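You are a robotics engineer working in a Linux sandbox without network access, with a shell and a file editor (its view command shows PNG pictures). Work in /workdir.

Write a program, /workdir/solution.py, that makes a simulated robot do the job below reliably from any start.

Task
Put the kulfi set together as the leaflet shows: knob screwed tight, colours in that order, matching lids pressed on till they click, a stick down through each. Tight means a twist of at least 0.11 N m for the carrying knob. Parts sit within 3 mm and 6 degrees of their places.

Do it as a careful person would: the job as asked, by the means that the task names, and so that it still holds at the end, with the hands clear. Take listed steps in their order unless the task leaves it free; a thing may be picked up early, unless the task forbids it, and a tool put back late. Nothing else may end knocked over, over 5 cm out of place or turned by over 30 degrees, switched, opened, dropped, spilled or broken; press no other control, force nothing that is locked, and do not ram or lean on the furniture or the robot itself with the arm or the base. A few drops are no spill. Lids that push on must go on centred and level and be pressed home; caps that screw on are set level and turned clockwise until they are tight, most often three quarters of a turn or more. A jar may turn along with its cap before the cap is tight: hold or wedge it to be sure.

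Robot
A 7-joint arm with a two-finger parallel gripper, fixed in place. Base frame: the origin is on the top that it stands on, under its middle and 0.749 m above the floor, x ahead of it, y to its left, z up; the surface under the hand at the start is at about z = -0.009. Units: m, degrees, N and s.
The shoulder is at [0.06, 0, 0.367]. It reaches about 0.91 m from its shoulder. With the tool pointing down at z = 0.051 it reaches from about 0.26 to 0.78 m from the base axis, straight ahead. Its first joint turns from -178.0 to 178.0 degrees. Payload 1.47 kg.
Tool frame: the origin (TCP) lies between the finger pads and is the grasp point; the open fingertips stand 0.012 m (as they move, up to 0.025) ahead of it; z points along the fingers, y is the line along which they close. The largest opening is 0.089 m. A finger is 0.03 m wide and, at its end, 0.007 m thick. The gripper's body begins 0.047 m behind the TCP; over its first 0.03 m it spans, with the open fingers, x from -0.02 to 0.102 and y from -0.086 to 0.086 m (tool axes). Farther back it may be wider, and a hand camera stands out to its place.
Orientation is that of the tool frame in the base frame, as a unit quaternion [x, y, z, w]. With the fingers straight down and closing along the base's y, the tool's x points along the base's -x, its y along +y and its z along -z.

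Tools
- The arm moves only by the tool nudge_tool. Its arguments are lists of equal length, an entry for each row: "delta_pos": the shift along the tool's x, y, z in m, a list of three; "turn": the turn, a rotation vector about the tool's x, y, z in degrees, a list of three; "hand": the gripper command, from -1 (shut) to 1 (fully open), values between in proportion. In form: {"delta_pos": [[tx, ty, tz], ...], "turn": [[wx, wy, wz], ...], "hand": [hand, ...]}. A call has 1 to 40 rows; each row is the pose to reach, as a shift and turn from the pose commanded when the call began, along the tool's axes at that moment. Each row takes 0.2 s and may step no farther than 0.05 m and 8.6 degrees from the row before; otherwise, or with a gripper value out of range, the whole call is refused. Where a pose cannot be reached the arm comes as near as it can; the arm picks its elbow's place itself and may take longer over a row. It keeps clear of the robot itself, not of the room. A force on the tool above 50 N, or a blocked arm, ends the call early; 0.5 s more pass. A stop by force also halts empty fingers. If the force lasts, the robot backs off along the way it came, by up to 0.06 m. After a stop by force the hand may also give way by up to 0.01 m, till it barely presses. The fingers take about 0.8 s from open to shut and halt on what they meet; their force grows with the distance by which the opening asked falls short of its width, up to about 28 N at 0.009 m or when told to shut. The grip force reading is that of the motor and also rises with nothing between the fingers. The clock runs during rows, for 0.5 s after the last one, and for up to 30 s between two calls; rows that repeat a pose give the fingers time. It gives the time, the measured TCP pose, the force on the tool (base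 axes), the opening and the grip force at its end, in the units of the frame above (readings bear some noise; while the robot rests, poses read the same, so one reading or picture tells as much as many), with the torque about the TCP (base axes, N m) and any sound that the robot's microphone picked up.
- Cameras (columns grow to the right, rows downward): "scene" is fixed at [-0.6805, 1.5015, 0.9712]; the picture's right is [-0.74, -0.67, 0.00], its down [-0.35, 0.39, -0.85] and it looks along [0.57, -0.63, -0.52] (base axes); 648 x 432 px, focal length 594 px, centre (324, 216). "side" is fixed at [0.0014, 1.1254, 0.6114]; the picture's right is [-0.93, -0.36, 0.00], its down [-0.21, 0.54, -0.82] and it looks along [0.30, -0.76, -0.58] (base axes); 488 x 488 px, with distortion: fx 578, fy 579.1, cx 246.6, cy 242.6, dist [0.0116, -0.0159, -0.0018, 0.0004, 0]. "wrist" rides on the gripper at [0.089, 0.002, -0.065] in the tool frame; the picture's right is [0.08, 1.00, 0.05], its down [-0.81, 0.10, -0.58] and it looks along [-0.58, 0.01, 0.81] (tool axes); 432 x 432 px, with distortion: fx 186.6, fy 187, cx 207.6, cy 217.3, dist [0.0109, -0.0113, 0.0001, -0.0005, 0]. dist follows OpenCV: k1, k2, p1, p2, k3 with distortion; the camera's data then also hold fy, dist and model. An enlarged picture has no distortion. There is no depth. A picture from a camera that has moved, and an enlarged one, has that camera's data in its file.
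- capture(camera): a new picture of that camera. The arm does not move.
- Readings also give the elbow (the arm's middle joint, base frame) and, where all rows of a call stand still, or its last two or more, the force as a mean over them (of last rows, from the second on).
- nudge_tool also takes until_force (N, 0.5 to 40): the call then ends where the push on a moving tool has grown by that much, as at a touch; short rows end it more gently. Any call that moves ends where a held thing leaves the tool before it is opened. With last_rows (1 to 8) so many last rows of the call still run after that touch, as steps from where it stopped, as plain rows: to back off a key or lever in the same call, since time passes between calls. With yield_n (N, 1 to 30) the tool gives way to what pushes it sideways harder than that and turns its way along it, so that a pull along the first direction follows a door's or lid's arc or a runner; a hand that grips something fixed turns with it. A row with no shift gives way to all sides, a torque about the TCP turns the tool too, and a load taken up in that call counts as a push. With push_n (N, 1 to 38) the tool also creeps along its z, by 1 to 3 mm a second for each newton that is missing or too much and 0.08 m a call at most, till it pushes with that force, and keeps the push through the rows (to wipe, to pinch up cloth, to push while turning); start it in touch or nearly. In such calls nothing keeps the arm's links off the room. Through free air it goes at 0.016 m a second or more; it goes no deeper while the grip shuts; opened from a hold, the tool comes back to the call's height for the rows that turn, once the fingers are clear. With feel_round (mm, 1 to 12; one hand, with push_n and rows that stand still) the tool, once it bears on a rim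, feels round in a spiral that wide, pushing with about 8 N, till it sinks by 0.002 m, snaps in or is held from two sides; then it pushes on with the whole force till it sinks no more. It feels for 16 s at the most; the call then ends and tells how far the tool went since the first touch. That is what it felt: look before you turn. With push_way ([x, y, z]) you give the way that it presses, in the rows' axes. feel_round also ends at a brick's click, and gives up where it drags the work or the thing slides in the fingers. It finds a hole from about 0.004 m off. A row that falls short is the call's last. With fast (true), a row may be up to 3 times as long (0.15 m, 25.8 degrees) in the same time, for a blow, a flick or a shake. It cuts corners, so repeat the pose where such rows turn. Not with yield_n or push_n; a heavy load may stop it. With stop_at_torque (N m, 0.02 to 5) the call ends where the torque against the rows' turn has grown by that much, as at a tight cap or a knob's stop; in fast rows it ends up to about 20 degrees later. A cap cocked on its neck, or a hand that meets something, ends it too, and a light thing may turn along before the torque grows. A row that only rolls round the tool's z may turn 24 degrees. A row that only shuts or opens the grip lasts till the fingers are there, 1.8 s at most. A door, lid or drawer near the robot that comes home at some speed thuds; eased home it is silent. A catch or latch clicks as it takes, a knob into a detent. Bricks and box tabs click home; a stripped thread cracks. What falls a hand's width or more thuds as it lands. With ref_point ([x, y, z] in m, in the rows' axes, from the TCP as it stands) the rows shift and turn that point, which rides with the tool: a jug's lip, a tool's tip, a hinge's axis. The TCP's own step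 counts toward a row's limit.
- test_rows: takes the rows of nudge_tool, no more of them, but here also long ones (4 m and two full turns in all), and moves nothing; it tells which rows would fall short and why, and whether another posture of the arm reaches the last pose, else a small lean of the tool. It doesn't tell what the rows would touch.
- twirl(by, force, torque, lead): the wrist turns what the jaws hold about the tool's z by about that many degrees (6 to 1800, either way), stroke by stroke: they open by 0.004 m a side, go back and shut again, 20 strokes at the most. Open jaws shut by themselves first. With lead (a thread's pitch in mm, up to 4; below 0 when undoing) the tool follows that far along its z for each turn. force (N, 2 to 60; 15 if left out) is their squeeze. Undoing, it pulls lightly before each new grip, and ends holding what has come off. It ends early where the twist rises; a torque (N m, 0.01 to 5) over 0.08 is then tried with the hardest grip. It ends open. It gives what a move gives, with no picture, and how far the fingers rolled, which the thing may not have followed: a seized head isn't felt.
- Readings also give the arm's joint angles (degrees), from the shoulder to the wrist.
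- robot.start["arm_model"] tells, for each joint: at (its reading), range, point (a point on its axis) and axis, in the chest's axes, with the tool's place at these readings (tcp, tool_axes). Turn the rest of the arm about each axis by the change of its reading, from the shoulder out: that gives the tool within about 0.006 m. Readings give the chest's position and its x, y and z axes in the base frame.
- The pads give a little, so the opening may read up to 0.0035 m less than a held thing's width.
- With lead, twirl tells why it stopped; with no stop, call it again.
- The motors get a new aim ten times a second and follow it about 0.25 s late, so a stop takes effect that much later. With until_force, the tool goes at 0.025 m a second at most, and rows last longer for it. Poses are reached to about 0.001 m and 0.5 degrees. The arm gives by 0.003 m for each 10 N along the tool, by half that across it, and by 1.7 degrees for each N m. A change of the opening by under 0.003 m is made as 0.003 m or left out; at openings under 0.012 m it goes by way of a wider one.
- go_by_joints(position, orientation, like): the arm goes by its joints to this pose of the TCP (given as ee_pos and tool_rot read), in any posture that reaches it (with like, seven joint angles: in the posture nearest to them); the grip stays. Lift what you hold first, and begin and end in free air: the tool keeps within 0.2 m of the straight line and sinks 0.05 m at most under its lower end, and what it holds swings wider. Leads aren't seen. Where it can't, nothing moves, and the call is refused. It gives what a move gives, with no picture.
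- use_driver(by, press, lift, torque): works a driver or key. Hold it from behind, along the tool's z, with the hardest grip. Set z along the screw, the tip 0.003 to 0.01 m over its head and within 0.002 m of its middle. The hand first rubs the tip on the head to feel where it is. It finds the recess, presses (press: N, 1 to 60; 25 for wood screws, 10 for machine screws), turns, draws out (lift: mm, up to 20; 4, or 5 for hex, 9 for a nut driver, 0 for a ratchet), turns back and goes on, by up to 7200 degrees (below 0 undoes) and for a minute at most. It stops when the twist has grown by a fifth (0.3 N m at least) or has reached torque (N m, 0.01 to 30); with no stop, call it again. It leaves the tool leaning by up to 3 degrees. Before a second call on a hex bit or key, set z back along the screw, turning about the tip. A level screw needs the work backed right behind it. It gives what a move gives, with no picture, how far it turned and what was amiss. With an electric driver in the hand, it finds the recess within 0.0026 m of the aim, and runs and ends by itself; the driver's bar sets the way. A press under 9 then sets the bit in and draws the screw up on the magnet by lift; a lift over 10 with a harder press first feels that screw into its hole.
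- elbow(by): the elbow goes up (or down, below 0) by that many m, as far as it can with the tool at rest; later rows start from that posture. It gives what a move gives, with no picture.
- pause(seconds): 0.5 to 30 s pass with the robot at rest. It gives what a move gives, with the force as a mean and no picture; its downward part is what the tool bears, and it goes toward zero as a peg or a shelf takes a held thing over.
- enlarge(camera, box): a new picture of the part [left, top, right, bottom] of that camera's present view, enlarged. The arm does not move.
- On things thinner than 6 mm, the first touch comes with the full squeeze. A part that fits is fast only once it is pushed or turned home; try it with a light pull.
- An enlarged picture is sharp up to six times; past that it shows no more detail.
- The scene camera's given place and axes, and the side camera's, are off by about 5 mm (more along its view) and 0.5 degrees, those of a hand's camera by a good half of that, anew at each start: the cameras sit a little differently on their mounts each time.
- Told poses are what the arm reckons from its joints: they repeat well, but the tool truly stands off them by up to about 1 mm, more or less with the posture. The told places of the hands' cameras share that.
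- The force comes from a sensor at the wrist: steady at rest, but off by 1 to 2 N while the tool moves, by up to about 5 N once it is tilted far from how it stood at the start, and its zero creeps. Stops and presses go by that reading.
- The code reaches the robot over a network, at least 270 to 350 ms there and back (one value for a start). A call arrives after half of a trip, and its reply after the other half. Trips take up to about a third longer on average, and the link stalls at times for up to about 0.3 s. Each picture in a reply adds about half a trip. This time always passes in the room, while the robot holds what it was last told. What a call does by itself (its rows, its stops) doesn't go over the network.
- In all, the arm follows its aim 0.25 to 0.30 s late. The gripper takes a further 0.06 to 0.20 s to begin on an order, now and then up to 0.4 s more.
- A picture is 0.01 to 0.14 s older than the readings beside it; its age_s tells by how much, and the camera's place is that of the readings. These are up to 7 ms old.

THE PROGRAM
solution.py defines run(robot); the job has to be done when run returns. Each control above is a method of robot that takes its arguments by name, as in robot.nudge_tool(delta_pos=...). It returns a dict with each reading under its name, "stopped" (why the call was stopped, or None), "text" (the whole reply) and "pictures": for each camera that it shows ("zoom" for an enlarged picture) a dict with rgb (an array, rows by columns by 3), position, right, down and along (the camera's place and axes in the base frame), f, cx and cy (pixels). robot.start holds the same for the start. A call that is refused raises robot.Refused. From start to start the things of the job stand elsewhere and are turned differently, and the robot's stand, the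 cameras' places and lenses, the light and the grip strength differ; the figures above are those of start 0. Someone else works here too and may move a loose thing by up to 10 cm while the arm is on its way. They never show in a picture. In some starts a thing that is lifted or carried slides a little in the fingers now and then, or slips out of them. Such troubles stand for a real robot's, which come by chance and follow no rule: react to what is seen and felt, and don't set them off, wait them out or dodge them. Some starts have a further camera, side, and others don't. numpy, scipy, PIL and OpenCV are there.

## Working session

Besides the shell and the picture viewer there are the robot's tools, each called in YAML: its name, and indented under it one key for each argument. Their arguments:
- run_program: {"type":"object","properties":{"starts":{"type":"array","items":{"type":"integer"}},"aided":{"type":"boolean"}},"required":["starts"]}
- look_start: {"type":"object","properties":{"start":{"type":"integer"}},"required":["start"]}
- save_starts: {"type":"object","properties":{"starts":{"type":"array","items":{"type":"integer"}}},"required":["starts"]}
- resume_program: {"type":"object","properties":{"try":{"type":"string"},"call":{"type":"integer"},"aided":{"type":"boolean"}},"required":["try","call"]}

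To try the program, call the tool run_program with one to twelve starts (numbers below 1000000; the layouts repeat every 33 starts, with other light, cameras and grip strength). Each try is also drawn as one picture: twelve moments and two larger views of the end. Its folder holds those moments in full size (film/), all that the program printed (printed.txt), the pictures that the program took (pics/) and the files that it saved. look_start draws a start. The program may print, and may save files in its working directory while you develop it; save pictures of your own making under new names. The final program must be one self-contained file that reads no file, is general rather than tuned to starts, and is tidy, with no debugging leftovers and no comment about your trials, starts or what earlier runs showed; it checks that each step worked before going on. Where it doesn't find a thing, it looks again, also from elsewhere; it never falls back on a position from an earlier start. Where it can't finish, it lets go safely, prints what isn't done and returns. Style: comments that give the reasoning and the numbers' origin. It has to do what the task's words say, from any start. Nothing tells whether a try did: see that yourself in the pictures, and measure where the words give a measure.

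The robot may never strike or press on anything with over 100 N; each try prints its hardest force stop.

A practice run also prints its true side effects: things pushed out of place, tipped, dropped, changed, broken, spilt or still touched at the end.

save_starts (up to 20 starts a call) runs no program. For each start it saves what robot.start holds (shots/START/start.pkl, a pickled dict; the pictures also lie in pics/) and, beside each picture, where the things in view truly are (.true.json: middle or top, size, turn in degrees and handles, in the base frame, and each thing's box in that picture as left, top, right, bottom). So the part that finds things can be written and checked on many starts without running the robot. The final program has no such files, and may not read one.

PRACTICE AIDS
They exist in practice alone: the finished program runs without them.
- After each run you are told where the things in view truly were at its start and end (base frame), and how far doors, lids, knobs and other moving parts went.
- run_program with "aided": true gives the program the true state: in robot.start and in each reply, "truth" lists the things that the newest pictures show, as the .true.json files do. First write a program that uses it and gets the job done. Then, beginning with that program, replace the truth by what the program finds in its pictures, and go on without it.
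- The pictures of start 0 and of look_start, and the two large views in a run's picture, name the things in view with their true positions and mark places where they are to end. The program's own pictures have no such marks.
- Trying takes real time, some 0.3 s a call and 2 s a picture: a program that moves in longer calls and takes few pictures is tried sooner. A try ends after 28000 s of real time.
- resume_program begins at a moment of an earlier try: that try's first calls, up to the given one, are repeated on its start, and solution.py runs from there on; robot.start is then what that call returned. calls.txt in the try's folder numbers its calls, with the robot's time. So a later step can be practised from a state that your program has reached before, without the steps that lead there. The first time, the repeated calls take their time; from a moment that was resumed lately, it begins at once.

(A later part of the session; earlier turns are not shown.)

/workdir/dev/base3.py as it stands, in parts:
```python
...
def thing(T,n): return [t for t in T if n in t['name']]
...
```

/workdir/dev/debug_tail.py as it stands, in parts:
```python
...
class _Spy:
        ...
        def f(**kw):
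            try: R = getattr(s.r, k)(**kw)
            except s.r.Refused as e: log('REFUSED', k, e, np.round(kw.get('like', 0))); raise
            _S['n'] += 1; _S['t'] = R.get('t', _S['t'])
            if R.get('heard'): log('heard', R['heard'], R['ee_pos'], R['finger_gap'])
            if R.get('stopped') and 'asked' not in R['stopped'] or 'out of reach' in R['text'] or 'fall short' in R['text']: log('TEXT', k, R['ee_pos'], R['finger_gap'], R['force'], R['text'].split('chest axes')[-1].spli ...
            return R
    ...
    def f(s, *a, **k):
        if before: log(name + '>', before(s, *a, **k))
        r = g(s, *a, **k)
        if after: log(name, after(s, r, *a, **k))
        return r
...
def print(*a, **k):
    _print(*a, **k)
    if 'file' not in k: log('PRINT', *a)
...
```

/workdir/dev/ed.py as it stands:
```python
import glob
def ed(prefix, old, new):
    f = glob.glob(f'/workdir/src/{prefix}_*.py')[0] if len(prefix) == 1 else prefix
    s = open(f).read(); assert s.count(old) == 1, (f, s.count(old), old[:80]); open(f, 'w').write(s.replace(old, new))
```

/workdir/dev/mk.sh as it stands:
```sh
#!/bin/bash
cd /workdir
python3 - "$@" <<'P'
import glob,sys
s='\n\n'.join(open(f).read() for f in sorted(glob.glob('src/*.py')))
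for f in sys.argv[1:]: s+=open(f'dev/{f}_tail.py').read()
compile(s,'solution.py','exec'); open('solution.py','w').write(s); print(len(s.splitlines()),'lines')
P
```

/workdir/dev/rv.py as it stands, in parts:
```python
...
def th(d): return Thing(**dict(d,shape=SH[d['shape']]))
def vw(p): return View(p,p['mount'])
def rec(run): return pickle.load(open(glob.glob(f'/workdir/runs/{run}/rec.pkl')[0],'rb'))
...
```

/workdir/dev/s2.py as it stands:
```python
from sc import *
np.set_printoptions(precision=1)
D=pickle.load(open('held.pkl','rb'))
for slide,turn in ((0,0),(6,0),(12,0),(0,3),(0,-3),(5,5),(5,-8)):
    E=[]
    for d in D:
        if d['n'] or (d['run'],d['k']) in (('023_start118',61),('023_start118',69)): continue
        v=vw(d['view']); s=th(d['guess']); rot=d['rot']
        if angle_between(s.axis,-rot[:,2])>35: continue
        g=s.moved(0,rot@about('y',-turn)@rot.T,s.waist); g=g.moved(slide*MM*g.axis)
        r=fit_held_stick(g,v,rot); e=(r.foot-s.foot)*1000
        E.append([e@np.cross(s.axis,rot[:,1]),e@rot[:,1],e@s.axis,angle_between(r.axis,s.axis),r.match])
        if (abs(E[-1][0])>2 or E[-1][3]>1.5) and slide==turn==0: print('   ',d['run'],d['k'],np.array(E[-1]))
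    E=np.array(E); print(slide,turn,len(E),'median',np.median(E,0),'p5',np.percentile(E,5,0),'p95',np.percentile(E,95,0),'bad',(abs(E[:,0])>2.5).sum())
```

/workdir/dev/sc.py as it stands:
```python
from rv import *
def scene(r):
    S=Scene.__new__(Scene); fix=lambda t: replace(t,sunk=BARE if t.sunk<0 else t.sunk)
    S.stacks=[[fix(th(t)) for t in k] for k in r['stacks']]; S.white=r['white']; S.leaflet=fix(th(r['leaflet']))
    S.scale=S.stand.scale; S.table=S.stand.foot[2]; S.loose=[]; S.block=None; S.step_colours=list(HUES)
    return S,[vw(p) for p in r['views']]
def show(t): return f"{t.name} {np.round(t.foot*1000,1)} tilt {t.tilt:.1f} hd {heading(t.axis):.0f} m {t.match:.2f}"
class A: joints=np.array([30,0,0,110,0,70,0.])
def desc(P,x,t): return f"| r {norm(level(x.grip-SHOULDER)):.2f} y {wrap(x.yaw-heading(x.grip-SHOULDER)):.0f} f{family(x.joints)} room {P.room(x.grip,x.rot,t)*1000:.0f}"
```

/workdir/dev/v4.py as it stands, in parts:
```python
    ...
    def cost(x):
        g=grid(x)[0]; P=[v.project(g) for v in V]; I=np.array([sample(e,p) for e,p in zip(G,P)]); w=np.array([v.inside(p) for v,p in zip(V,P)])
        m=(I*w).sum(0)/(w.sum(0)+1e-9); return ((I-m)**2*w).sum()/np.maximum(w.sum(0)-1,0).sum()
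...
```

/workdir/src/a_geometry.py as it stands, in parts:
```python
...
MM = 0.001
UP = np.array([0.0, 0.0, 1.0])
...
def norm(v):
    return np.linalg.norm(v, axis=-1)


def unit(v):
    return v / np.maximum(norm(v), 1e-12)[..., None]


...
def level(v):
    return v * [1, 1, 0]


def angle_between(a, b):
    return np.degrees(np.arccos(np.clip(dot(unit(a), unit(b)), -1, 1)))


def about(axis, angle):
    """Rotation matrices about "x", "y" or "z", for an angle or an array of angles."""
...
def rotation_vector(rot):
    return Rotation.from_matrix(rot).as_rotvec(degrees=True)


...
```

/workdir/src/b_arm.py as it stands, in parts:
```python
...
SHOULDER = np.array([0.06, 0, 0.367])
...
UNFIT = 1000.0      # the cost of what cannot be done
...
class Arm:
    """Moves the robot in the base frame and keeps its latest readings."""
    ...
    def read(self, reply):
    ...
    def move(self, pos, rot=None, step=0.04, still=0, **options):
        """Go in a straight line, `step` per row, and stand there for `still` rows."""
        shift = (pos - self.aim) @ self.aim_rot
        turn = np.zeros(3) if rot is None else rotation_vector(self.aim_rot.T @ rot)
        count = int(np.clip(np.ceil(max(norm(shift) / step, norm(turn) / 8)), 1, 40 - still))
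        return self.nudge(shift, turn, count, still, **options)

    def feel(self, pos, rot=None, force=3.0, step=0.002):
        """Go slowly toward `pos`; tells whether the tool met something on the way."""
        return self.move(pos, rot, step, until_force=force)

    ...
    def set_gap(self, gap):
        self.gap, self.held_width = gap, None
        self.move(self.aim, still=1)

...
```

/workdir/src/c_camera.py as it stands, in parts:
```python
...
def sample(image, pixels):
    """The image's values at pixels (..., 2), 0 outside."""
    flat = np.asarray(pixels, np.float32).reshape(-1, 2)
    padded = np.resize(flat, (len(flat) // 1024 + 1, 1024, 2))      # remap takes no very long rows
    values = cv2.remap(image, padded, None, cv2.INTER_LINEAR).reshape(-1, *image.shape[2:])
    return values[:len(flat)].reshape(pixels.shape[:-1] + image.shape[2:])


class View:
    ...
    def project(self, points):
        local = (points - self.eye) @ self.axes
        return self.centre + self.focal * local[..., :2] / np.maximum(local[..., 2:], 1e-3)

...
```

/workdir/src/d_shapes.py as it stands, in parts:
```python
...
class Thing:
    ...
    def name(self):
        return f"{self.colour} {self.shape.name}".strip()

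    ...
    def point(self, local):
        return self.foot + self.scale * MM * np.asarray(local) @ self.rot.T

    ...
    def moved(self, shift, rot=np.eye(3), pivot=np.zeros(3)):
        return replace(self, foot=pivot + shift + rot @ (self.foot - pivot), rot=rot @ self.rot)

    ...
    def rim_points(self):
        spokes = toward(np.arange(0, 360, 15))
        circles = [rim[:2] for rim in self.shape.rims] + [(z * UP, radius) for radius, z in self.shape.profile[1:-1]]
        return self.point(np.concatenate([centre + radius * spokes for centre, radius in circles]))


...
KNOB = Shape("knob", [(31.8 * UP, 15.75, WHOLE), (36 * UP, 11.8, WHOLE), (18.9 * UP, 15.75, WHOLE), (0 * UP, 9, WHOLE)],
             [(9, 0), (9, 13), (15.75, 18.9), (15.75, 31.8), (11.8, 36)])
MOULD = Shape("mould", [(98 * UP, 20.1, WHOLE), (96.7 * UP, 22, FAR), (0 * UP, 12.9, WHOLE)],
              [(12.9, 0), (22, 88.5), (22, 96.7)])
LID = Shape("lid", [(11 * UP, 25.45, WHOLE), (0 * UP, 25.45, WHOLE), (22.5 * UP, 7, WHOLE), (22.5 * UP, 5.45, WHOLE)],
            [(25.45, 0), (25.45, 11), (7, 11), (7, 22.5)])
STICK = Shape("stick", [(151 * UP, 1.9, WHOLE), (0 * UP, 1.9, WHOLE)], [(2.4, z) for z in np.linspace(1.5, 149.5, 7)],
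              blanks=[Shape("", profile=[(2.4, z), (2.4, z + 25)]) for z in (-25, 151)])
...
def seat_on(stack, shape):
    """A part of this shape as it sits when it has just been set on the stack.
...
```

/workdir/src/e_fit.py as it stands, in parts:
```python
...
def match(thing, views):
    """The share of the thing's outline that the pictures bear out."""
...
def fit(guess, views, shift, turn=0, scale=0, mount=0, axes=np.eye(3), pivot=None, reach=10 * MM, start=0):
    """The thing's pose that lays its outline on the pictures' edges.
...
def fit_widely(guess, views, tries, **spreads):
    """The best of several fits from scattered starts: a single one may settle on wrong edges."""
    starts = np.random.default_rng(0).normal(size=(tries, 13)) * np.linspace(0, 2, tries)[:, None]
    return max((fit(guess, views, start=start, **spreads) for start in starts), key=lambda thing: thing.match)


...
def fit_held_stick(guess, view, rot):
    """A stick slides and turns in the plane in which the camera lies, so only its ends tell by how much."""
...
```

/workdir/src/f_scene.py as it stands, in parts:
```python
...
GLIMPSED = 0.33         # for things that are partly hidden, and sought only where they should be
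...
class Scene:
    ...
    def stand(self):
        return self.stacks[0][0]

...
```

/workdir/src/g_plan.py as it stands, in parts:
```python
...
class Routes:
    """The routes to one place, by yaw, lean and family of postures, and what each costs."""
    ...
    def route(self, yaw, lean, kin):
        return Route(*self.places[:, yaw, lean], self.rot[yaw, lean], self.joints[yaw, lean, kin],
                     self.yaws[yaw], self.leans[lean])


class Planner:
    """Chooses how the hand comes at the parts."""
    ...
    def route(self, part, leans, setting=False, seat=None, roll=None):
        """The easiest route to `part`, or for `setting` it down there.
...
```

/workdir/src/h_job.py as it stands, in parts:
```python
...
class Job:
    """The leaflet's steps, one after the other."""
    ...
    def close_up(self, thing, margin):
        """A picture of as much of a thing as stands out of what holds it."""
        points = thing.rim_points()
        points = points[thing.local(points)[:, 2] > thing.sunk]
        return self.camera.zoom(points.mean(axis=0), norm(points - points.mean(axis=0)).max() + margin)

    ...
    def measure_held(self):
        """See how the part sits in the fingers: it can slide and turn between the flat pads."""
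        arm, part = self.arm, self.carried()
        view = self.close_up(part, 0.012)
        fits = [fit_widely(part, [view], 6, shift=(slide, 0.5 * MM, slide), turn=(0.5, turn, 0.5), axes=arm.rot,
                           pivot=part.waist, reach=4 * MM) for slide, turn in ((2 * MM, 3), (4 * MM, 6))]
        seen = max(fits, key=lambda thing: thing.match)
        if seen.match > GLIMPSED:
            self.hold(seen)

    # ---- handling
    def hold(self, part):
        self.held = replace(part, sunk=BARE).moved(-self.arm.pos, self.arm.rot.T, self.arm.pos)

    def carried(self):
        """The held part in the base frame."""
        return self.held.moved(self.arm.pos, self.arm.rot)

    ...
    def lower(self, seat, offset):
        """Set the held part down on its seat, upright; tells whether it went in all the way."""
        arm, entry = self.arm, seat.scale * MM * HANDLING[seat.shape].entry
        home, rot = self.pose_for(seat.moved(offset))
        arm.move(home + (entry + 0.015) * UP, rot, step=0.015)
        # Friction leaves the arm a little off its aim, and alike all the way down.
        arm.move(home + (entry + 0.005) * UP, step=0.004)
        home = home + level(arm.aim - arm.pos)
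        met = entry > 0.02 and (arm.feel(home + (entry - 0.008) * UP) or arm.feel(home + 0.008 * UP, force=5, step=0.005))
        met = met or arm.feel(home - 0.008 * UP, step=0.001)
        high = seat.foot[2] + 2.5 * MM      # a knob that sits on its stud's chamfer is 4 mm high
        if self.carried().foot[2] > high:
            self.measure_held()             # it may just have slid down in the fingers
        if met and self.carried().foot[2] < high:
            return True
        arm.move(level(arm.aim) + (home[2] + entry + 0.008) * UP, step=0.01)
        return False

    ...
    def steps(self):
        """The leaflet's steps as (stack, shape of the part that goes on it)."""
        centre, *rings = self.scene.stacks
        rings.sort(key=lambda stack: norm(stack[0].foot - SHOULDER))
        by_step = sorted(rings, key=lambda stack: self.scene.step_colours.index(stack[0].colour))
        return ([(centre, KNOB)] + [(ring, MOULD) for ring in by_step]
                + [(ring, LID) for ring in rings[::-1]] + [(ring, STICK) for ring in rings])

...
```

```bash
cd /workdir/dev && cat probe_tail.py; sed -n '606,612p;1252,1257p' ../runs/025_start132/calls.txt | cut -c1-400; grep -v REFUSED ../runs/025_start132/log.txt | grep -A22 "^\[609 " | cut -c1-200 | tail -20
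```

```text
def run(robot):
    import pickle
    arm = Arm(robot)
    ims = []
    def look():
        r = robot.capture(camera="wrist"); ims.append(r['pictures']['wrist']['rgb'])
        t = min(r['truth'], key=lambda t: norm(np.array(t['centre']) - arm.pos))
        print(r['t'], arm.pos[2], t['name'][-4:], t['centre'], t['tilt'], arm.opening)
    arm.move(arm.aim + 0.02 * arm.rot[:, 2], step=0.02); look()
    for k in range(5):
        arm.feel(arm.aim + 0.01 * arm.rot[:, 2], force=5, step=0.005); look()
    arm.set_gap(arm.gap - 0.02); look()
    pickle.dump(ims, open('ims.pkl', 'wb'))
606 1128.7 s enlarge
607 1131.6 s nudge_tool
608 1133.2 s nudge_tool
609 1135.2 s nudge_tool
610 1136.8 s nudge_tool
611 1139.0 s nudge_tool
612 1143.2 s go_by_joints
1252 2387.9 s nudge_tool
1253 2389.6 s nudge_tool
1254 2390.7 s nudge_tool
1255 2393.2 s nudge_tool
1256 2396.3 s nudge_tool
1257 2402.4 s go_by_joints
[659 1205s] take_stock #98
      stick [395.1 654.9  -0.3] tilt 2.4 m 0.72
      stick [361.3 652.3  -0.3] tilt 3.1 m 0.65
      stick [395.9 609.3  -0.4] tilt 2.0 m 0.71
      stick [361.3 606.8  -0.3] tilt 3.9 m 0.56
      stick [392.3 699.4  -0.3] tilt 4.0 m 0.69
      stick [359.  698.2  -0.4] tilt 2.3 m 0.73
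[659 1205s] look_round [2, 3, 3, 3, 3, 3, 3]
      * stick [395.1 654.9  -0.3] tilt 2.4 m 0.72
      * stick [361.3 652.3  -0.3] tilt 3.1 m 0.65
      * stick [395.9 609.3  -0.4] tilt 2.0 m 0.71
      * stick [361.3 606.8  -0.3] tilt 3.9 m 0.56
      * stick [392.3 699.4  -0.3] tilt 4.0 m 0.69
      * stick [359.  698.2  -0.4] tilt 2.3 m 0.73
[660 1226s] approach> grip [366.3 614.3 150.9] yaw 137 lean -5 q [  72.   44.  -16.   48.    9.   89. -140.]
[663 1231s] approach at [  70.   52.  -11.   58.    6.   71. -139.]
[664 1231s] recheck stick [361.9 606.6  -0.7] tilt 4.0 m 0.45
[666 1234s]   #99 measure_straddle stick [366.3 609.4  -2.3] tilt 2.5 m 0.47 d(tool) [-1.1 -0.5  1.5] turn [-0.7 -1.5  0. ]
[668 1239s] close opening 4.7 of 4.8 held [ 10.4   0.  151.7] F [-0.4 -0.7 -0.6] q [  71.   57.  -12.   61.    8.   63. -139.]
[668 1239s] approach> grip [273.9 298.  156. ] yaw 156 lean -5 q [  65.  -25.   -9.  136.   -6.   65. -150.]
```

```bash
cd /workdir/dev && cat > probe_tail.py <<'EOF'


def run(robot):
    np.set_printoptions(precision=1, suppress=True, linewidth=200)
    arm = Arm(robot); arm.gap = 0
    way = UP if arm.pos[2] > 0.1 else -arm.rot[:, 2]
    def look():
        r = robot.capture(camera="wrist")
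        t = min([t for t in r['truth'] if 'stick' in t['name']], key=lambda t: norm(np.array(t['centre']) - arm.pos), default={})
        print(arm.pos * 1000, rotation_vector(arm.aim_rot.T @ arm.rot), arm.force, arm.opening, t.get('centre'), t.get('tilt'), arm.joints.round())
    look()
    for k in range(7):
        try: arm.move(arm.aim + 0.006 * way, step=0.012)
        except Setback as e: print(e)
        look()
EOF
./mk.sh probe
```

```text
1666 lines
```

resume_program:
  try: "025_start132"
  call: 1116
  aided: true

```text
start 132: the program ran to its end; ended at 2112 s after 15 calls; force stops 0; side effects: kulfi stick is still touched; kulfi stick was dropped, not set down; picture: runs/026_start132/film.png
truly, at the start (base frame, m): kulfi stand middle [0.291, 0.36, 0.053], turned -104.0 degrees; yellow kulfi mould middle [0.271, 0.562, 0.044], turned -42.0 degrees; bamboo stick middle [0.398, 0.609, 0.074], turned -94.0 degrees; pink kulfi mould middle [0.271, 0.652, 0.044], turned -85.0 degrees; bamboo stick middle [0.365, 0.608, 0.074], turned -88.0 degrees; green kulfi mould middle [0.044, 0.678, 0.04], turned 31.0 degrees; bamboo stick middle [0.397, 0.654, 0.074], turned -69.0 degrees; yellow kulfi mould middle [0.164, 0.546, 0.044], turned 150.0 degrees; bamboo stick middle [0.358, 0.655, 0.074], turned -142.0 degrees; pink kulfi mould middle [0.264, 0.741, 0.044], turned 170.0 degrees; bamboo stick middle [0.395, 0.696, 0.074], turned -109.0 degrees; green kulfi mould middle [0.206, 0.684, 0.044], turned 68.0 degrees; bamboo stick middle [0.361, 0.697, 0.074], turned -88.0 degrees; carrying knob middle [0.351, 0.184, 0.013], turned 124.0 degrees; yellow mould lid middle [0.383, 0.037, 0.006], turned -131.0 degrees; pink mould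 lid middle [0.306, 0.1, 0.006], turned 155.0 degrees
truly, at the end (base frame, m): kulfi stand middle [0.291, 0.36, 0.053], turned -104.0 degrees; yellow kulfi mould middle [0.307, 0.422, 0.048], turned -63.0 degrees; bamboo stick middle [0.227, 0.342, 0.078], turned -78.0 degrees; pink kulfi mould middle [0.336, 0.316, 0.048], turned -43.0 degrees; bamboo stick middle [0.275, 0.298, 0.078], turned -96.0 degrees; green kulfi mould middle [0.228, 0.343, 0.048], turned 45.0 degrees; bamboo stick middle [0.559, 0.012, -0.007], turned -66.0 degrees; yellow kulfi mould middle [0.276, 0.298, 0.048], turned 91.0 degrees; bamboo stick middle [0.336, 0.315, 0.078], turned -172.0 degrees; pink kulfi mould middle [0.245, 0.404, 0.048], turned 75.0 degrees; bamboo stick middle [0.395, 0.695, 0.074], turned -109.0 degrees; green kulfi mould middle [0.353, 0.378, 0.048], turned 108.0 degrees; bamboo stick middle [0.358, 0.698, 0.116], turned -87.0 degrees; carrying knob middle [0.291, 0.36, 0.121], turned 118.0 degrees; yellow mould lid middle [0.276, 0.298, 0.1], turned -85.0 degrees; pink mould lid middle [0.336, 0.316, 0.1], turned -152.0 degrees
[357.3 693.  149.9] [0. 0. 0.] [-0.6 -0.8 -1.1] 0.0047 [0.359, 0.697, 0.074] 0 [ 60.  61.  12.  59. -13.  46.   2.]
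[357.3 692.9 156.2] [0. 0. 0.] [-0.7 -0.9 -1.5] 0.0047 [0.359, 0.697, 0.08] 0 [ 60.  60.  12.  59. -12.  47.   2.]
[357.3 692.9 162.1] [ 0.   0.  -0.2] [-0.8 -1.1 -1.4] 0.0047 [0.359, 0.697, 0.086] 0 [ 60.  60.  12.  59. -12.  48.   2.]
[357.4 693.7 168. ] [ 0.   0.  -0.2] [-0.5 -1.1 -1. ] 0.0047 [0.359, 0.697, 0.092] 0 [ 60.  59.  12.  58. -12.  48.   2.]
[357.3 693.4 174. ] [ 0.   0.  -0.2] [-0.6 -0.9 -1.1] 0.0047 [0.359, 0.697, 0.098] 0 [ 60.  59.  12.  58. -12.  49.   2.]
[357.3 693.2 180. ] [0. 0. 0.] [-0.3 -1.2 -0.9] 0.0047 [0.359, 0.697, 0.104] 0 [ 60.  58.  12.  58. -12.  50.   2.]
[356.7 693.8 186.2] [0. 0. 0.] [-0.4 -1.6 -1.1] 0.0047 [0.358, 0.698, 0.11] 0 [ 60.  58.  13.  58. -12.  50.   2.]
[356.9 693.5 192.2] [ 0.   0.  -0.2] [-0.4 -1.  -1.1] 0.0047 [0.358, 0.698, 0.116] 0 [ 60.  58.  13.  58. -12.  51.   2.]
```

resume_program:
  try: "025_start132"
  call: 1253
  aided: true

```text
start 132: the program ran to its end; ended at 2401 s after 15 calls; force stops 1, the hardest at 50 N; side effects: kulfi stick was dropped, not set down; picture: runs/027_start132/film.png
truly, at the start (base frame, m): kulfi stand middle [0.291, 0.36, 0.053], turned -104.0 degrees; yellow kulfi mould middle [0.271, 0.562, 0.044], turned -42.0 degrees; bamboo stick middle [0.398, 0.609, 0.074], turned -94.0 degrees; pink kulfi mould middle [0.271, 0.652, 0.044], turned -85.0 degrees; bamboo stick middle [0.365, 0.608, 0.074], turned -88.0 degrees; green kulfi mould middle [0.044, 0.678, 0.04], turned 31.0 degrees; bamboo stick middle [0.397, 0.654, 0.074], turned -69.0 degrees; yellow kulfi mould middle [0.164, 0.546, 0.044], turned 150.0 degrees; bamboo stick middle [0.358, 0.655, 0.074], turned -142.0 degrees; pink kulfi mould middle [0.264, 0.741, 0.044], turned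 170.0 degrees; bamboo stick middle [0.395, 0.696, 0.074], turned -109.0 degrees; green kulfi mould middle [0.206, 0.684, 0.044], turned 68.0 degrees; bamboo stick middle [0.361, 0.697, 0.074], turned -88.0 degrees; carrying knob middle [0.351, 0.184, 0.013], turned 124.0 degrees; yellow mould lid middle [0.383, 0.037, 0.006], turned -131.0 degrees; pink mould lid middle [0.306, 0.1, 0.006], turned 155.0 degrees
truly, at the end (base frame, m): kulfi stand middle [0.291, 0.36, 0.053], turned -104.0 degrees; yellow kulfi mould middle [0.307, 0.422, 0.048], turned -63.0 degrees; bamboo stick middle [0.227, 0.342, 0.078], turned -78.0 degrees; pink kulfi mould middle [0.336, 0.316, 0.048], turned -43.0 degrees; bamboo stick middle [0.275, 0.298, 0.078], turned -96.0 degrees; green kulfi mould middle [0.228, 0.343, 0.048], turned 45.0 degrees; bamboo stick middle [0.562, 0.009, -0.007], turned -67.0 degrees; yellow kulfi mould middle [0.276, 0.298, 0.048], turned 91.0 degrees; bamboo stick middle [0.336, 0.315, 0.078], turned -172.0 degrees; pink kulfi mould middle [0.245, 0.406, 0.048], turned 76.0 degrees; bamboo stick middle [0.245, 0.405, 0.078], turned 132.0 degrees; green kulfi mould middle [0.351, 0.377, 0.048], turned 105.0 degrees; bamboo stick middle [0.384, 0.363, 0.05], turned -158.0 degrees; carrying knob middle [0.291, 0.36, 0.121], turned 118.0 degrees; yellow mould lid middle [0.276, 0.298, 0.1], turned -85.0 degrees; pink mould lid middle [0.336, 0.316, 0.1], turned -152.0 degrees
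[511.  -11.7  22.1] [0. 0. 0.] [-0.6 -1.4  1.1] 0.0 [0.562, 0.009, -0.007] 90 [ -3.  34.   5. 135.  35.   2. 123.]
[510.5 -11.7  27.8] [ 0.  -0.2 -0.1] [-0.1 -1.2 -1.1] 0.0 [0.562, 0.009, -0.007] 90 [ -2.  33.   4. 135.  35.   2. 123.]
[509.7 -12.1  34. ] [ 0.  -0.2 -0.1] [-0.3 -1.1 -1.2] 0.0 [0.562, 0.009, -0.007] 90 [ -2.  32.   4. 136.  35.   3. 123.]
[509.  -12.6  39.1] [ 0.  -0.2 -0.1] [ 0.2 -0.9 -1.3] 0.0 [0.562, 0.009, -0.007] 90 [ -1.  31.   3. 136.  35.   4. 123.]
[508.2 -13.2  45.7] [ 0.  -0.2 -0.1] [-0.1 -1.1 -1.2] 0.0 [0.562, 0.009, -0.007] 90 [ -0.  30.   2. 137.  34.   5. 124.]
[506.5 -12.8  51.6] [ 0.  -0.2 -0.1] [-0.5 -1.2 -1.3] 0.0 [0.562, 0.009, -0.007] 90 [  0.  28.   1. 138.  34.   6. 124.]
[505.6 -14.2  57.1] [ 0.  -0.2 -0. ] [-0.2 -1.3 -1.2] 0.0 [0.562, 0.009, -0.007] 90 [  1.  27.   1. 138.  34.   6. 125.]
[505.7 -14.   63.8] [ 0.  -0.2 -0.1] [ 0.1 -1.5 -0.9] 0.0 [0.562, 0.009, -0.007] 90 [  2.  26.  -0. 139.  33.   7. 125.]
```

```bash
cd /workdir/dev && cat > probe_tail.py <<'EOF'


def run(robot):
    np.set_printoptions(precision=1, suppress=True, linewidth=200)
    arm = Arm(robot); arm.gap = 0
    def look():
        r = robot.capture(camera="wrist")
        t = min([t for t in r['truth'] if 'stick' in t['name']], key=lambda t: norm(np.array(t['centre']) - arm.pos), default={})
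        print(arm.pos * 1000, arm.force, arm.opening, t.get('centre'), t.get('tilt'), robot.pause(seconds=0.5)['gripper_force'])
    home = arm.aim
    for k in range(4):
        try: arm.move(home + 0.07 * UP, step=0.012, still=2)
        except Setback as e: print(e)
        look()
        if arm.opening < 0.002: arm.set_gap(0.015)
        arm.feel(home, step=0.005); arm.set_gap(0.015); arm.set_gap(0); look()
EOF
./mk.sh probe
```

```text
1667 lines
```

resume_program:
  try: "025_start132"
  call: 1116
  aided: true

```text
start 132: the program ran to its end; ended at 2152 s after 32 calls; force stops 0; side effects: kulfi stick is still touched; kulfi stick was dropped, not set down; picture: runs/028_start132/film.png
truly, at the start (base frame, m): kulfi stand middle [0.291, 0.36, 0.053], turned -104.0 degrees; yellow kulfi mould middle [0.271, 0.562, 0.044], turned -42.0 degrees; bamboo stick middle [0.398, 0.609, 0.074], turned -94.0 degrees; pink kulfi mould middle [0.271, 0.652, 0.044], turned -85.0 degrees; bamboo stick middle [0.365, 0.608, 0.074], turned -88.0 degrees; green kulfi mould middle [0.044, 0.678, 0.04], turned 31.0 degrees; bamboo stick middle [0.397, 0.654, 0.074], turned -69.0 degrees; yellow kulfi mould middle [0.164, 0.546, 0.044], turned 150.0 degrees; bamboo stick middle [0.358, 0.655, 0.074], turned -142.0 degrees; pink kulfi mould middle [0.264, 0.741, 0.044], turned 170.0 degrees; bamboo stick middle [0.395, 0.696, 0.074], turned -109.0 degrees; green kulfi mould middle [0.206, 0.684, 0.044], turned 68.0 degrees; bamboo stick middle [0.361, 0.697, 0.074], turned -88.0 degrees; carrying knob middle [0.351, 0.184, 0.013], turned 124.0 degrees; yellow mould lid middle [0.383, 0.037, 0.006], turned -131.0 degrees; pink mould lid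 middle [0.306, 0.1, 0.006], turned 155.0 degrees
truly, at the end (base frame, m): kulfi stand middle [0.291, 0.36, 0.053], turned -104.0 degrees; yellow kulfi mould middle [0.307, 0.422, 0.048], turned -63.0 degrees; bamboo stick middle [0.227, 0.342, 0.078], turned -78.0 degrees; pink kulfi mould middle [0.336, 0.316, 0.048], turned -43.0 degrees; bamboo stick middle [0.275, 0.298, 0.078], turned -96.0 degrees; green kulfi mould middle [0.228, 0.343, 0.048], turned 45.0 degrees; bamboo stick middle [0.559, 0.012, -0.007], turned -66.0 degrees; yellow kulfi mould middle [0.276, 0.298, 0.048], turned 91.0 degrees; bamboo stick middle [0.336, 0.315, 0.078], turned -172.0 degrees; pink kulfi mould middle [0.245, 0.404, 0.048], turned 75.0 degrees; bamboo stick middle [0.395, 0.694, 0.074], turned -108.0 degrees; green kulfi mould middle [0.353, 0.378, 0.048], turned 108.0 degrees; bamboo stick middle [0.357, 0.693, 0.074], turned -69.0 degrees; carrying knob middle [0.291, 0.36, 0.121], turned 118.0 degrees; yellow mould lid middle [0.276, 0.298, 0.1], turned -85.0 degrees; pink mould lid middle [0.336, 0.316, 0.1], turned -152.0 degrees
[357.6 693.5 219.9] [-0.6 -0.9 -0.9] 0.0047 [0.359, 0.698, 0.144] 0 26.6
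[356.9 693.1 149.9] [-0.5 -1.4 -0.8] 0.0047 [0.358, 0.696, 0.074] 1 25.8
[357.  694.2 219.8] [-0.6 -1.1 -0.8] 0.0047 [0.358, 0.696, 0.144] 1 26.1
[357.2 693.7 149.6] [-0.8 -1.  -0.7] 0.0047 [0.358, 0.695, 0.074] 2 26.2
[357.1 693.8 220.2] [-0.7 -1.4 -1.1] 0.0047 [0.358, 0.695, 0.144] 2 26.5
[357.1 693.3 149.8] [-0.6 -1.1 -0.9] 0.0047 [0.357, 0.694, 0.074] 2 26.3
[356.8 693.5 220.2] [-0.5 -1.  -1. ] 0.0047 [0.357, 0.694, 0.144] 2 26.5
[357.4 693.3 150. ] [-0.5 -1.1 -0.8] 0.0047 [0.357, 0.693, 0.074] 3 25.8
```

```bash
cd /workdir/dev && grep -n "def fit_held" -A32 ../src/e_fit.py | head -50; grep -n "^STICK" -A2 ../src/d_shapes.py ../backup/src_023/d_shapes.py; cat > s3.py <<'EOF'
from sc import *
D=pickle.load(open('held.pkl','rb'))
np.set_printoptions(precision=1)
# where the ends show against the guess from the pick, by the strongest step near each
E=[]
for d in D:
    if d['n'] or d['run']<'024': continue
    v=vw(d['view']); s=th(d['guess']); rot=d['rot']
    if angle_between(s.axis,-rot[:,2])>35: continue
    start=v.project(s.point(100*UP)); way=unit(v.project(s.foot)-start); al=(v.project(s.rim_points())-start)@way; row=[]
    for sign,e in ((1,al.max()),(-1,-al.min())):
        u=np.arange(e-25,e+10,.25); p=sample(v.smooth,start+sign*u[:,None]*way); sl=norm(p[4:]-p[:-4]); k=60+sl[60:].argmax()
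        row+=[u[k+2]-e,sl[k],sl[:k-14].max()]
    s6=s.moved(-.006*s.axis); a6=(v.project(s6.rim_points())-start)@way; s1=s.moved(0,rot@about('y',1)@rot.T,s.waist); a1=(v.project(s1.rim_points())-start)@way
    print(d['run'][-3:],d['k'],np.array(row),'per 6mm',np.array([a6.max()-al.max(),al.min()-a6.min()]),'per deg',np.array([a1.max()-al.max(),al.min()-a1.min()]))
EOF
python3 s3.py
```

```text
94:def fit_held(guess, view, rot):
95-    """A part as it sits in the fingers: it can slide and turn between the flat pads."""
96-    fits = [fit_widely(guess, [view], 6, shift=(slide, 0.5 * MM, slide), turn=(0.5, turn, 0.5), axes=rot,
97-                       pivot=guess.waist, reach=4 * MM) for slide, turn in ((2 * MM, 3), (4 * MM, 6))]
98-    return max(fits, key=lambda thing: thing.match)
99-
100-
101:def fit_held_stick(guess, view, rot):
102-    """A stick slides and turns in the plane in which the camera lies, so only its ends tell by how much."""
103-    def posed(slide, turn):
104-        return stick.moved(-MM * slide * stick.axis).moved(0, rot @ about("y", turn) @ rot.T, stick.waist)
105-
106-    def ends(thing):
107-        along = (view.project(thing.rim_points()) - start) @ way
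108-        return np.array([along.max(), -along.min()])
109-
110-    def first_edge(sign, contrast):
111-        profile = sample(view.smooth, start + sign * np.arange(0, 400, 0.25)[:, None] * way)
112-        slope = norm(profile[4:] - profile[:-4])
113-        first = np.argmax(slope > contrast)
114-        return (first + 2 + slope[first:first + 32].argmax()) / 4
115-
116-    stick = fit(guess, [view], (0, 0.5 * MM, 0), (0.5, 0, 0), axes=rot, pivot=guess.waist, reach=2 * MM)
117-    start = view.project(stick.point(100 * UP))
118-    way = unit(view.project(stick.foot) - start)
119-    # The foot shows to a pixel.  The top lies in the fingers' shade and shows to about five.
120-    seen = np.array([first_edge(1, 7), first_edge(-1, 15)])
121-    change = least_squares(lambda x: np.append((ends(posed(*x)) - seen) / (1, 5), x / (4, 1.5)), [0, 0]).x
122-    stick = posed(*change)
123-    return replace(stick, match=match(stick, [view]))
124-
125-
126-# ----------------------------------------------------------------------- searching the pictures
127-
128-PLAN_STEP = 1.5 * MM        # about a pixel of the sweep's pictures
129-
130-
131-class Plan:
132-    """The views' edges laid onto a level square round `middle`.  What lies at that height has its
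133-    true shape there and the same place in all views; the rest is blurred."""
../src/d_shapes.py:125:STICK = Shape("stick", [(151 * UP, 1.9, WHOLE), (0 * UP, 1.9, WHOLE)], [(2.4, z) for z in np.linspace(1.5, 149.5, 7)],
../src/d_shapes.py-126-              blanks=[Shape("", profile=[(2.4, z), (2.4, z + 25)]) for z in (-25, 151)])
../src/d_shapes.py-127-
--
../backup/src_023/d_shapes.py:94:STICK = Shape("stick", [(150.5 * UP, 1.9, WHOLE), (0.5 * UP, 1.9, WHOLE)], [(2.4, 2), (2.4, 149)])
../backup/src_023/d_shapes.py-95-
../backup/src_023/d_shapes.py-96-HOLES = np.array([(x, y, 34) for x in (0, -45.3, 45.3) for y in (-17.1, 17.1)])
100 83 [ 9.2 51.3 25.8 -1.  39.3  8.6] per 6mm [  2.1 -12.2] per deg [4.1 1. ]
100 91 [ 4.5 29.5 20.7 -2.8 78.1 15.7] per 6mm [  5.2 -19.5] per deg [4.1 0.4]
100 96 [ 8.8 50.1 39.4 -1.5 79.8 24.6] per 6mm [  5.2 -19.5] per deg [4.1 0.4]
100 101 [ 8.5 46.3 30.7  0.  77.4 14.8] per 6mm [  4.6 -19.1] per deg [4.1 0.5]
100 156 [  8.5  44.2  32.5  -3.2 103.8  10.5] per 6mm [  4.6 -19. ] per deg [4.1 0.5]
100 161 [ 8.  47.7 32.2 -0.2 52.7 13.7] per 6mm [  4.1 -18.1] per deg [4.1 0.6]
102 83 [  5.5  82.9  27.9  -1.8 164.   13.6] per 6mm [  3.8 -19.8] per deg [4.  0.7]
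107 88 [ -0.2  46.    3.3  -1.  140.5  24.3] per 6mm [  5.3 -20.4] per deg [4.1 0.3]
107 93 [  9.   83.3  48.   -1.2 131.8  18.8] per 6mm [  4.8 -20.3] per deg [4.1 0.4]
107 98 [  7.8  76.2  44.1  -1.5 135.6  10.5] per 6mm [  4.3 -19.8] per deg [4.  0.5]
107 129 [ 4.2 83.6 21.5  5.2 26.  15.3] per 6mm [  3.8 -18.8] per deg [4.  0.6]
107 134 [  7.   81.5  59.2  -2.  130.6   7.4] per 6mm [  3.8 -19. ] per deg [4.  0.6]
107 247 [  6.2  73.8  38.2  -1.8 155.1   4.3] per 6mm [  3.8 -19. ] per deg [4.  0.6]
132 101 [ 9.5 48.6 23.3 -1.2 77.2  8.3] per 6mm [  4.4 -19.3] per deg [4.  0.5]
132 106 [  7.5  43.1  19.5  -0.8 107.6  10.9] per 6mm [  4.4 -19.5] per deg [4.  0.5]
132 116 [ 5.2 44.8 14.9 -7.5 12.4  2.2] per 6mm [  3.4 -18. ] per deg [3.9 0.7]
132 121 [ 3.2 58.1 15.1 -2.  28.   5.1] per 6mm [  3.  -16.6] per deg [3.9 0.8]
132 184 [  7.2  26.2  22.7   4.5 172.6  55.4] per 6mm [  5.5 -19.6] per deg [4.  0.2]
135 83 [ 9.2 56.9 36.  -5.5 92.3 14.4] per 6mm [  3.9 -19.9] per deg [3.9 0.7]
135 163 [ 5.8 63.7 19.8 -9.2 54.1  8. ] per 6mm [  3.9 -19.6] per deg [3.9 0.7]
135 188 [  4.8  67.2  17.   -2.5 121.7  28.9] per 6mm [  3.4 -18.3] per deg [3.9 0.8]
135 193 [ 4.  58.4 17.2 -0.8 98.2  3.2] per 6mm [  3.4 -18.3] per deg [3.9 0.8]
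135 267 [ 8.5 83.1 28.6  7.8 95.4 17.3] per 6mm [  4.4 -20.5] per deg [3.9 0.6]
135 272 [ 4.5 73.1 14.3  2.8 99.2  3.9] per 6mm [  3.4 -18.5] per deg [3.9 0.8]
140 101 [  4.2  52.   49.8   5.8 241.   95.3] per 6mm [  5.3 -19.5] per deg [4.2 0.2]
140 106 [  0.2  55.7   5.2  -0.8 105.6  13.9] per 6mm [  4.8 -19.7] per deg [4.2 0.4]
140 111 [ 7.5 66.7 55.9 -2.  90.8  4.4] per 6mm [  4.3 -19.3] per deg [4.1 0.5]
140 125 [ 5.8 67.  16.3 -0.5 97.4  3.4] per 6mm [  3.8 -18.8] per deg [4.1 0.6]
140 130 [ 4.8 58.4 48.4 -0.8 44.6 10.9] per 6mm [  3.8 -18.9] per deg [4.1 0.6]
140 135 [ 7.  56.  55.4 -5.8 16.3  4.2] per 6mm [  3.8 -18.8] per deg [4.1 0.6]
144 83 [ 7.2 60.7 31.9 -3.2 90.5  6.5] per 6mm [  4.3 -19.3] per deg [4.1 0.6]
151 93 [ 0.8 54.9  3.2 -2.8 76.8  7.8] per 6mm [  5.2 -22.9] per deg [3.9 0.4]
151 98 [ 5.  43.1 27.8 -2.5 86.9 22.6] per 6mm [  5.2 -22.8] per deg [3.9 0.4]
151 103 [ 9.  59.8 43.   3.  83.7 10.4] per 6mm [  4.7 -22.3] per deg [3.9 0.5]
151 114 [ 9.5 51.5 46.1 -1.8 81.1  7.9] per 6mm [  4.8 -22.2] per deg [3.9 0.5]
151 122 [ 1.  59.4  2.1 -4.2 83.3  6.6] per 6mm [  4.7 -22.3] per deg [3.9 0.5]
151 130 [ 5.5 48.6 39.9  3.  85.5  9.9] per 6mm [  4.8 -22.3] per deg [3.9 0.5]
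```

```bash
cd /workdir/dev && python3 - <<'EOF'
from ed import ed
s=open('../src/e_fit.py').read()
a=s.index('def fit_held_stick'); b=s.index('# ----------------------------------------------------------------------- searching')
s=s[:a]+'''def fit_held_stick(guess, view, rot):
    """A stick slides and turns in the plane in which the camera lies, so only its ends tell by how much."""
    def posed(slide, turn):
        return stick.moved(-MM * slide * stick.axis).moved(0, rot @ about("y", turn) @ rot.T, stick.waist)

    def ends(thing):
        along = (view.project(thing.rim_points()) - start) @ way
        return np.array([along.max(), -along.min()])

    def first_edge(sign, contrast):
        profile = sample(view.smooth, start + sign * np.arange(0, 400, 0.25)[:, None] * way)
        slope = norm(profile[4:] - profile[:-4])
        return (np.argmax((slope[:-1] > contrast) & (slope[:-1] > slope[1:])) + 2) / 4

    stick = fit(guess, [view], (0, 0.5 * MM, 0), (0.5, 0, 0), axes=rot, pivot=guess.waist, reach=2 * MM)
    start = view.project(stick.point(100 * UP))
    way = unit(view.project(stick.foot) - start)
    moved = np.array([first_edge(1, 9), first_edge(-1, 20)]) - ends(stick)
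    rates = np.array([ends(posed(1, 0)), ends(posed(0, 1))]) - ends(stick)
    # The foot shows to a pixel, the top in the fingers' shade to about four, and either may be
    # mistaken.  Mostly the stick has neither slid (mm) nor turned.
    changes = np.array(list(itertools.product(np.arange(-3, 18, 0.5), np.arange(-15, 15, 0.1))))
    doubt = np.log1p(((changes @ rates - moved) / (1, 4)) ** 2) + 0.6 * np.log1p((changes / (1.5, 0.4)) ** 2)
    stick = posed(*changes[doubt.sum(axis=1).argmin()])
    return replace(stick, match=match(stick, [view]))


'''+s[b:]
open('../src/e_fit.py','w').write(s)
ed('h','''        """See how the part sits in the fingers: it can slide and turn between the flat pads."""
        arm, part = self.arm, self.carried()
        view = self.close_up(part, 0.012)
        fits = [fit_widely(part, [view], 6, shift=(slide, 0.5 * MM, slide), turn=(0.5, turn, 0.5), axes=arm.rot,
                           pivot=part.waist, reach=4 * MM) for slide, turn in ((2 * MM, 3), (4 * MM, 6))]
        seen = max(fits, key=lambda thing: thing.match)
        if seen.match > GLIMPSED:
            self.hold(seen)
''','''        """See how the part sits in the fingers.  They hide a stick that they hold crosswise."""
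        part = self.carried()
        if part.shape is not STICK or self.route.has_view:
            seen = (fit_held_stick if part.shape is STICK else fit_held)(part, self.close_up(part, 0.012), self.arm.rot)
            if seen.match > GLIMPSED:
                self.hold(seen)
''')
ed('h','''        high = seat.foot[2] + 2.5 * MM      # a knob that sits on its stud's chamfer is 4 mm high
        if self.carried().foot[2] > high:
            self.measure_held()             # it may just have slid down in the fingers
''','''        # A knob on its stud's chamfer, or a mould on its socket's rim, stops 4 mm high.  A stick that is
        # through its lid finds the rest of the way.
        high = seat.foot[2] + (entry - 0.02 if seat.shape is STICK else 2.5 * MM)
        if self.carried().foot[2] > high and seat.shape is not STICK:
            self.measure_held()     # it may just have slid down in the fingers
''')
EOF
python3 s2.py; grep -n least_squares ../src/*.py
cat > f1.py <<'EOF'
from sc import *
import multiprocessing as mp
def one(run):
    S,V=scene(rec(run)[0]); J=Job.__new__(Job); J.scene=S; P=J.planner=Planner(S,A); L=[]
    for stack,shape in J.steps():
        seat=seat_on(stack,shape)
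        if shape is not LID:
            leans={STICK:[-90,-70,70,90],MOULD:[-45,-30,30,45],KNOB:[-45,-20,20,45]}[shape]
            c=Routes(P,seat,leans,True).cost.min(axis=(0,2)); L.append(shape.name[0]+''.join('.' if x>=UNFIT else 'X' for x in c))
        stack.append(seat)
    return f'{run[4:]} r {norm(level(S.stand.foot-SHOULDER)):.2f} '+' '.join(L)
runs=[f.split('/')[-2] for a in sys.argv[1:] for f in sorted(glob.glob(f'/workdir/runs/{a}*/rec.pkl'))]
runs=list({int(r.split('start')[1])%33:r for r in runs}.values())
with mp.Pool(2) as p:
    for o in p.imap(one,runs): print(o,flush=True)
EOF
OMP_NUM_THREADS=1 OPENBLAS_NUM_THREADS=1 python3 f1.py 023 025
```

```text
    023_start118 56 [11.3 -0.6 -0.   5.   0.5]
    023_start118 59 [13.4 -0.4 -0.8  5.9  0.4]
    023_start124 57 [13.5  0.2 -1.3  5.9  0.5]
    025_start135 267 [2.  0.2 1.5 0.9 0.7]
0 0 73 median [-0.5  0.1 -0.5  0.4  0.6] p5 [-1.4 -0.9 -2.   0.1  0.5] p95 [1.4 1.  1.  0.9 0.8] bad 3
6 0 73 median [-0.2  0.1  0.   0.4  0.6] p5 [-1.3 -0.9 -1.7  0.1  0.5] p95 [2.4 1.1 6.  1.1 0.8] bad 3
12 0 73 median [-0.3  0.1  0.8  0.4  0.6] p5 [-1.1 -0.8 -1.2  0.1  0.5] p95 [3.1 1.2 3.3 1.4 0.7] bad 4
0 3 73 median [-0.5  0.1 -0.5  0.4  0.6] p5 [-1.5 -0.9 -2.2  0.1  0.5] p95 [1.6 0.9 0.7 1.  0.8] bad 3
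0 -3 73 median [-0.5  0.2 -0.5  0.5  0.6] p5 [-1.4 -1.2 -2.   0.1  0.5] p95 [1.7 1.3 1.  1.  0.8] bad 3
5 5 73 median [-0.3 -0.  -0.   0.4  0.6] p5 [-1.1 -1.1 -1.7  0.1  0.4] p95 [2.3 0.8 5.  1.  0.7] bad 4
5 -8 73 median [-0.7  0.3 -0.5  0.6  0.5] p5 [-1.8 -2.1 -2.   0.1  0.4] p95 [2.5 1.9 3.7 1.7 0.7] bad 5
../src/a_geometry.py:17:from scipy.optimize import least_squares
start100 r 0.26 kXXXX mXXXX mXXXX mXXXX mXXXX mXXXX mXXXX sXXXX sXXXX sXXXX sXXXX sXXXX sXXXX
start135 r 0.46 kXXXX mXXXX mXXXX mXXXX mXXXX mXXXX mXXXX sXXXX sXXXX sXXXX sXXXX sXXXX s....
start140 r 0.27 kXXXX mXXXX mXXXX mXXXX mXXXX mXXXX mXXXX sXXXX sXXXX sXXXX sXXXX sXXXX sXXXX
start144 r 0.44 kXXXX mXXXX mXXXX mXXXX mXXXX mXXXX mXXXX sXXXX sXXXX sXXXX sXXXX sXXXX sXXXX
start114 r 0.22 kXXXX mXXXX mXXXX mXXXX mXXXX mXXXX mXXXX sXXXX sXXXX sXXXX sXXXX sXXXX sXXXX
start151 r 0.28 kXXXX mXXXX mXXXX mXXXX mXXXX mXXXX mXXXX sXXXX sXXXX sXXXX sXXXX sXXXX sXXXX
start119 r 0.22 kXXXX mXXXX mXXXX mXXXX mXXXX mXXXX mXXXX sXXXX sXXXX sXXXX sXXXX sXXXX sXXXX
start124 r 0.24 kXXXX mXXXX mXXXX mXXXX mXXXX mXXXX mXXXX sXXXX sXXXX sXXXX sXXXX sXXXX sXXXX
start132 r 0.43 kXXXX mXXXX mXXXX mXXXX mXXXX mXXXX mXXXX sXXXX sXXXX sXXXX sXXXX s.XX. sXXXX
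```

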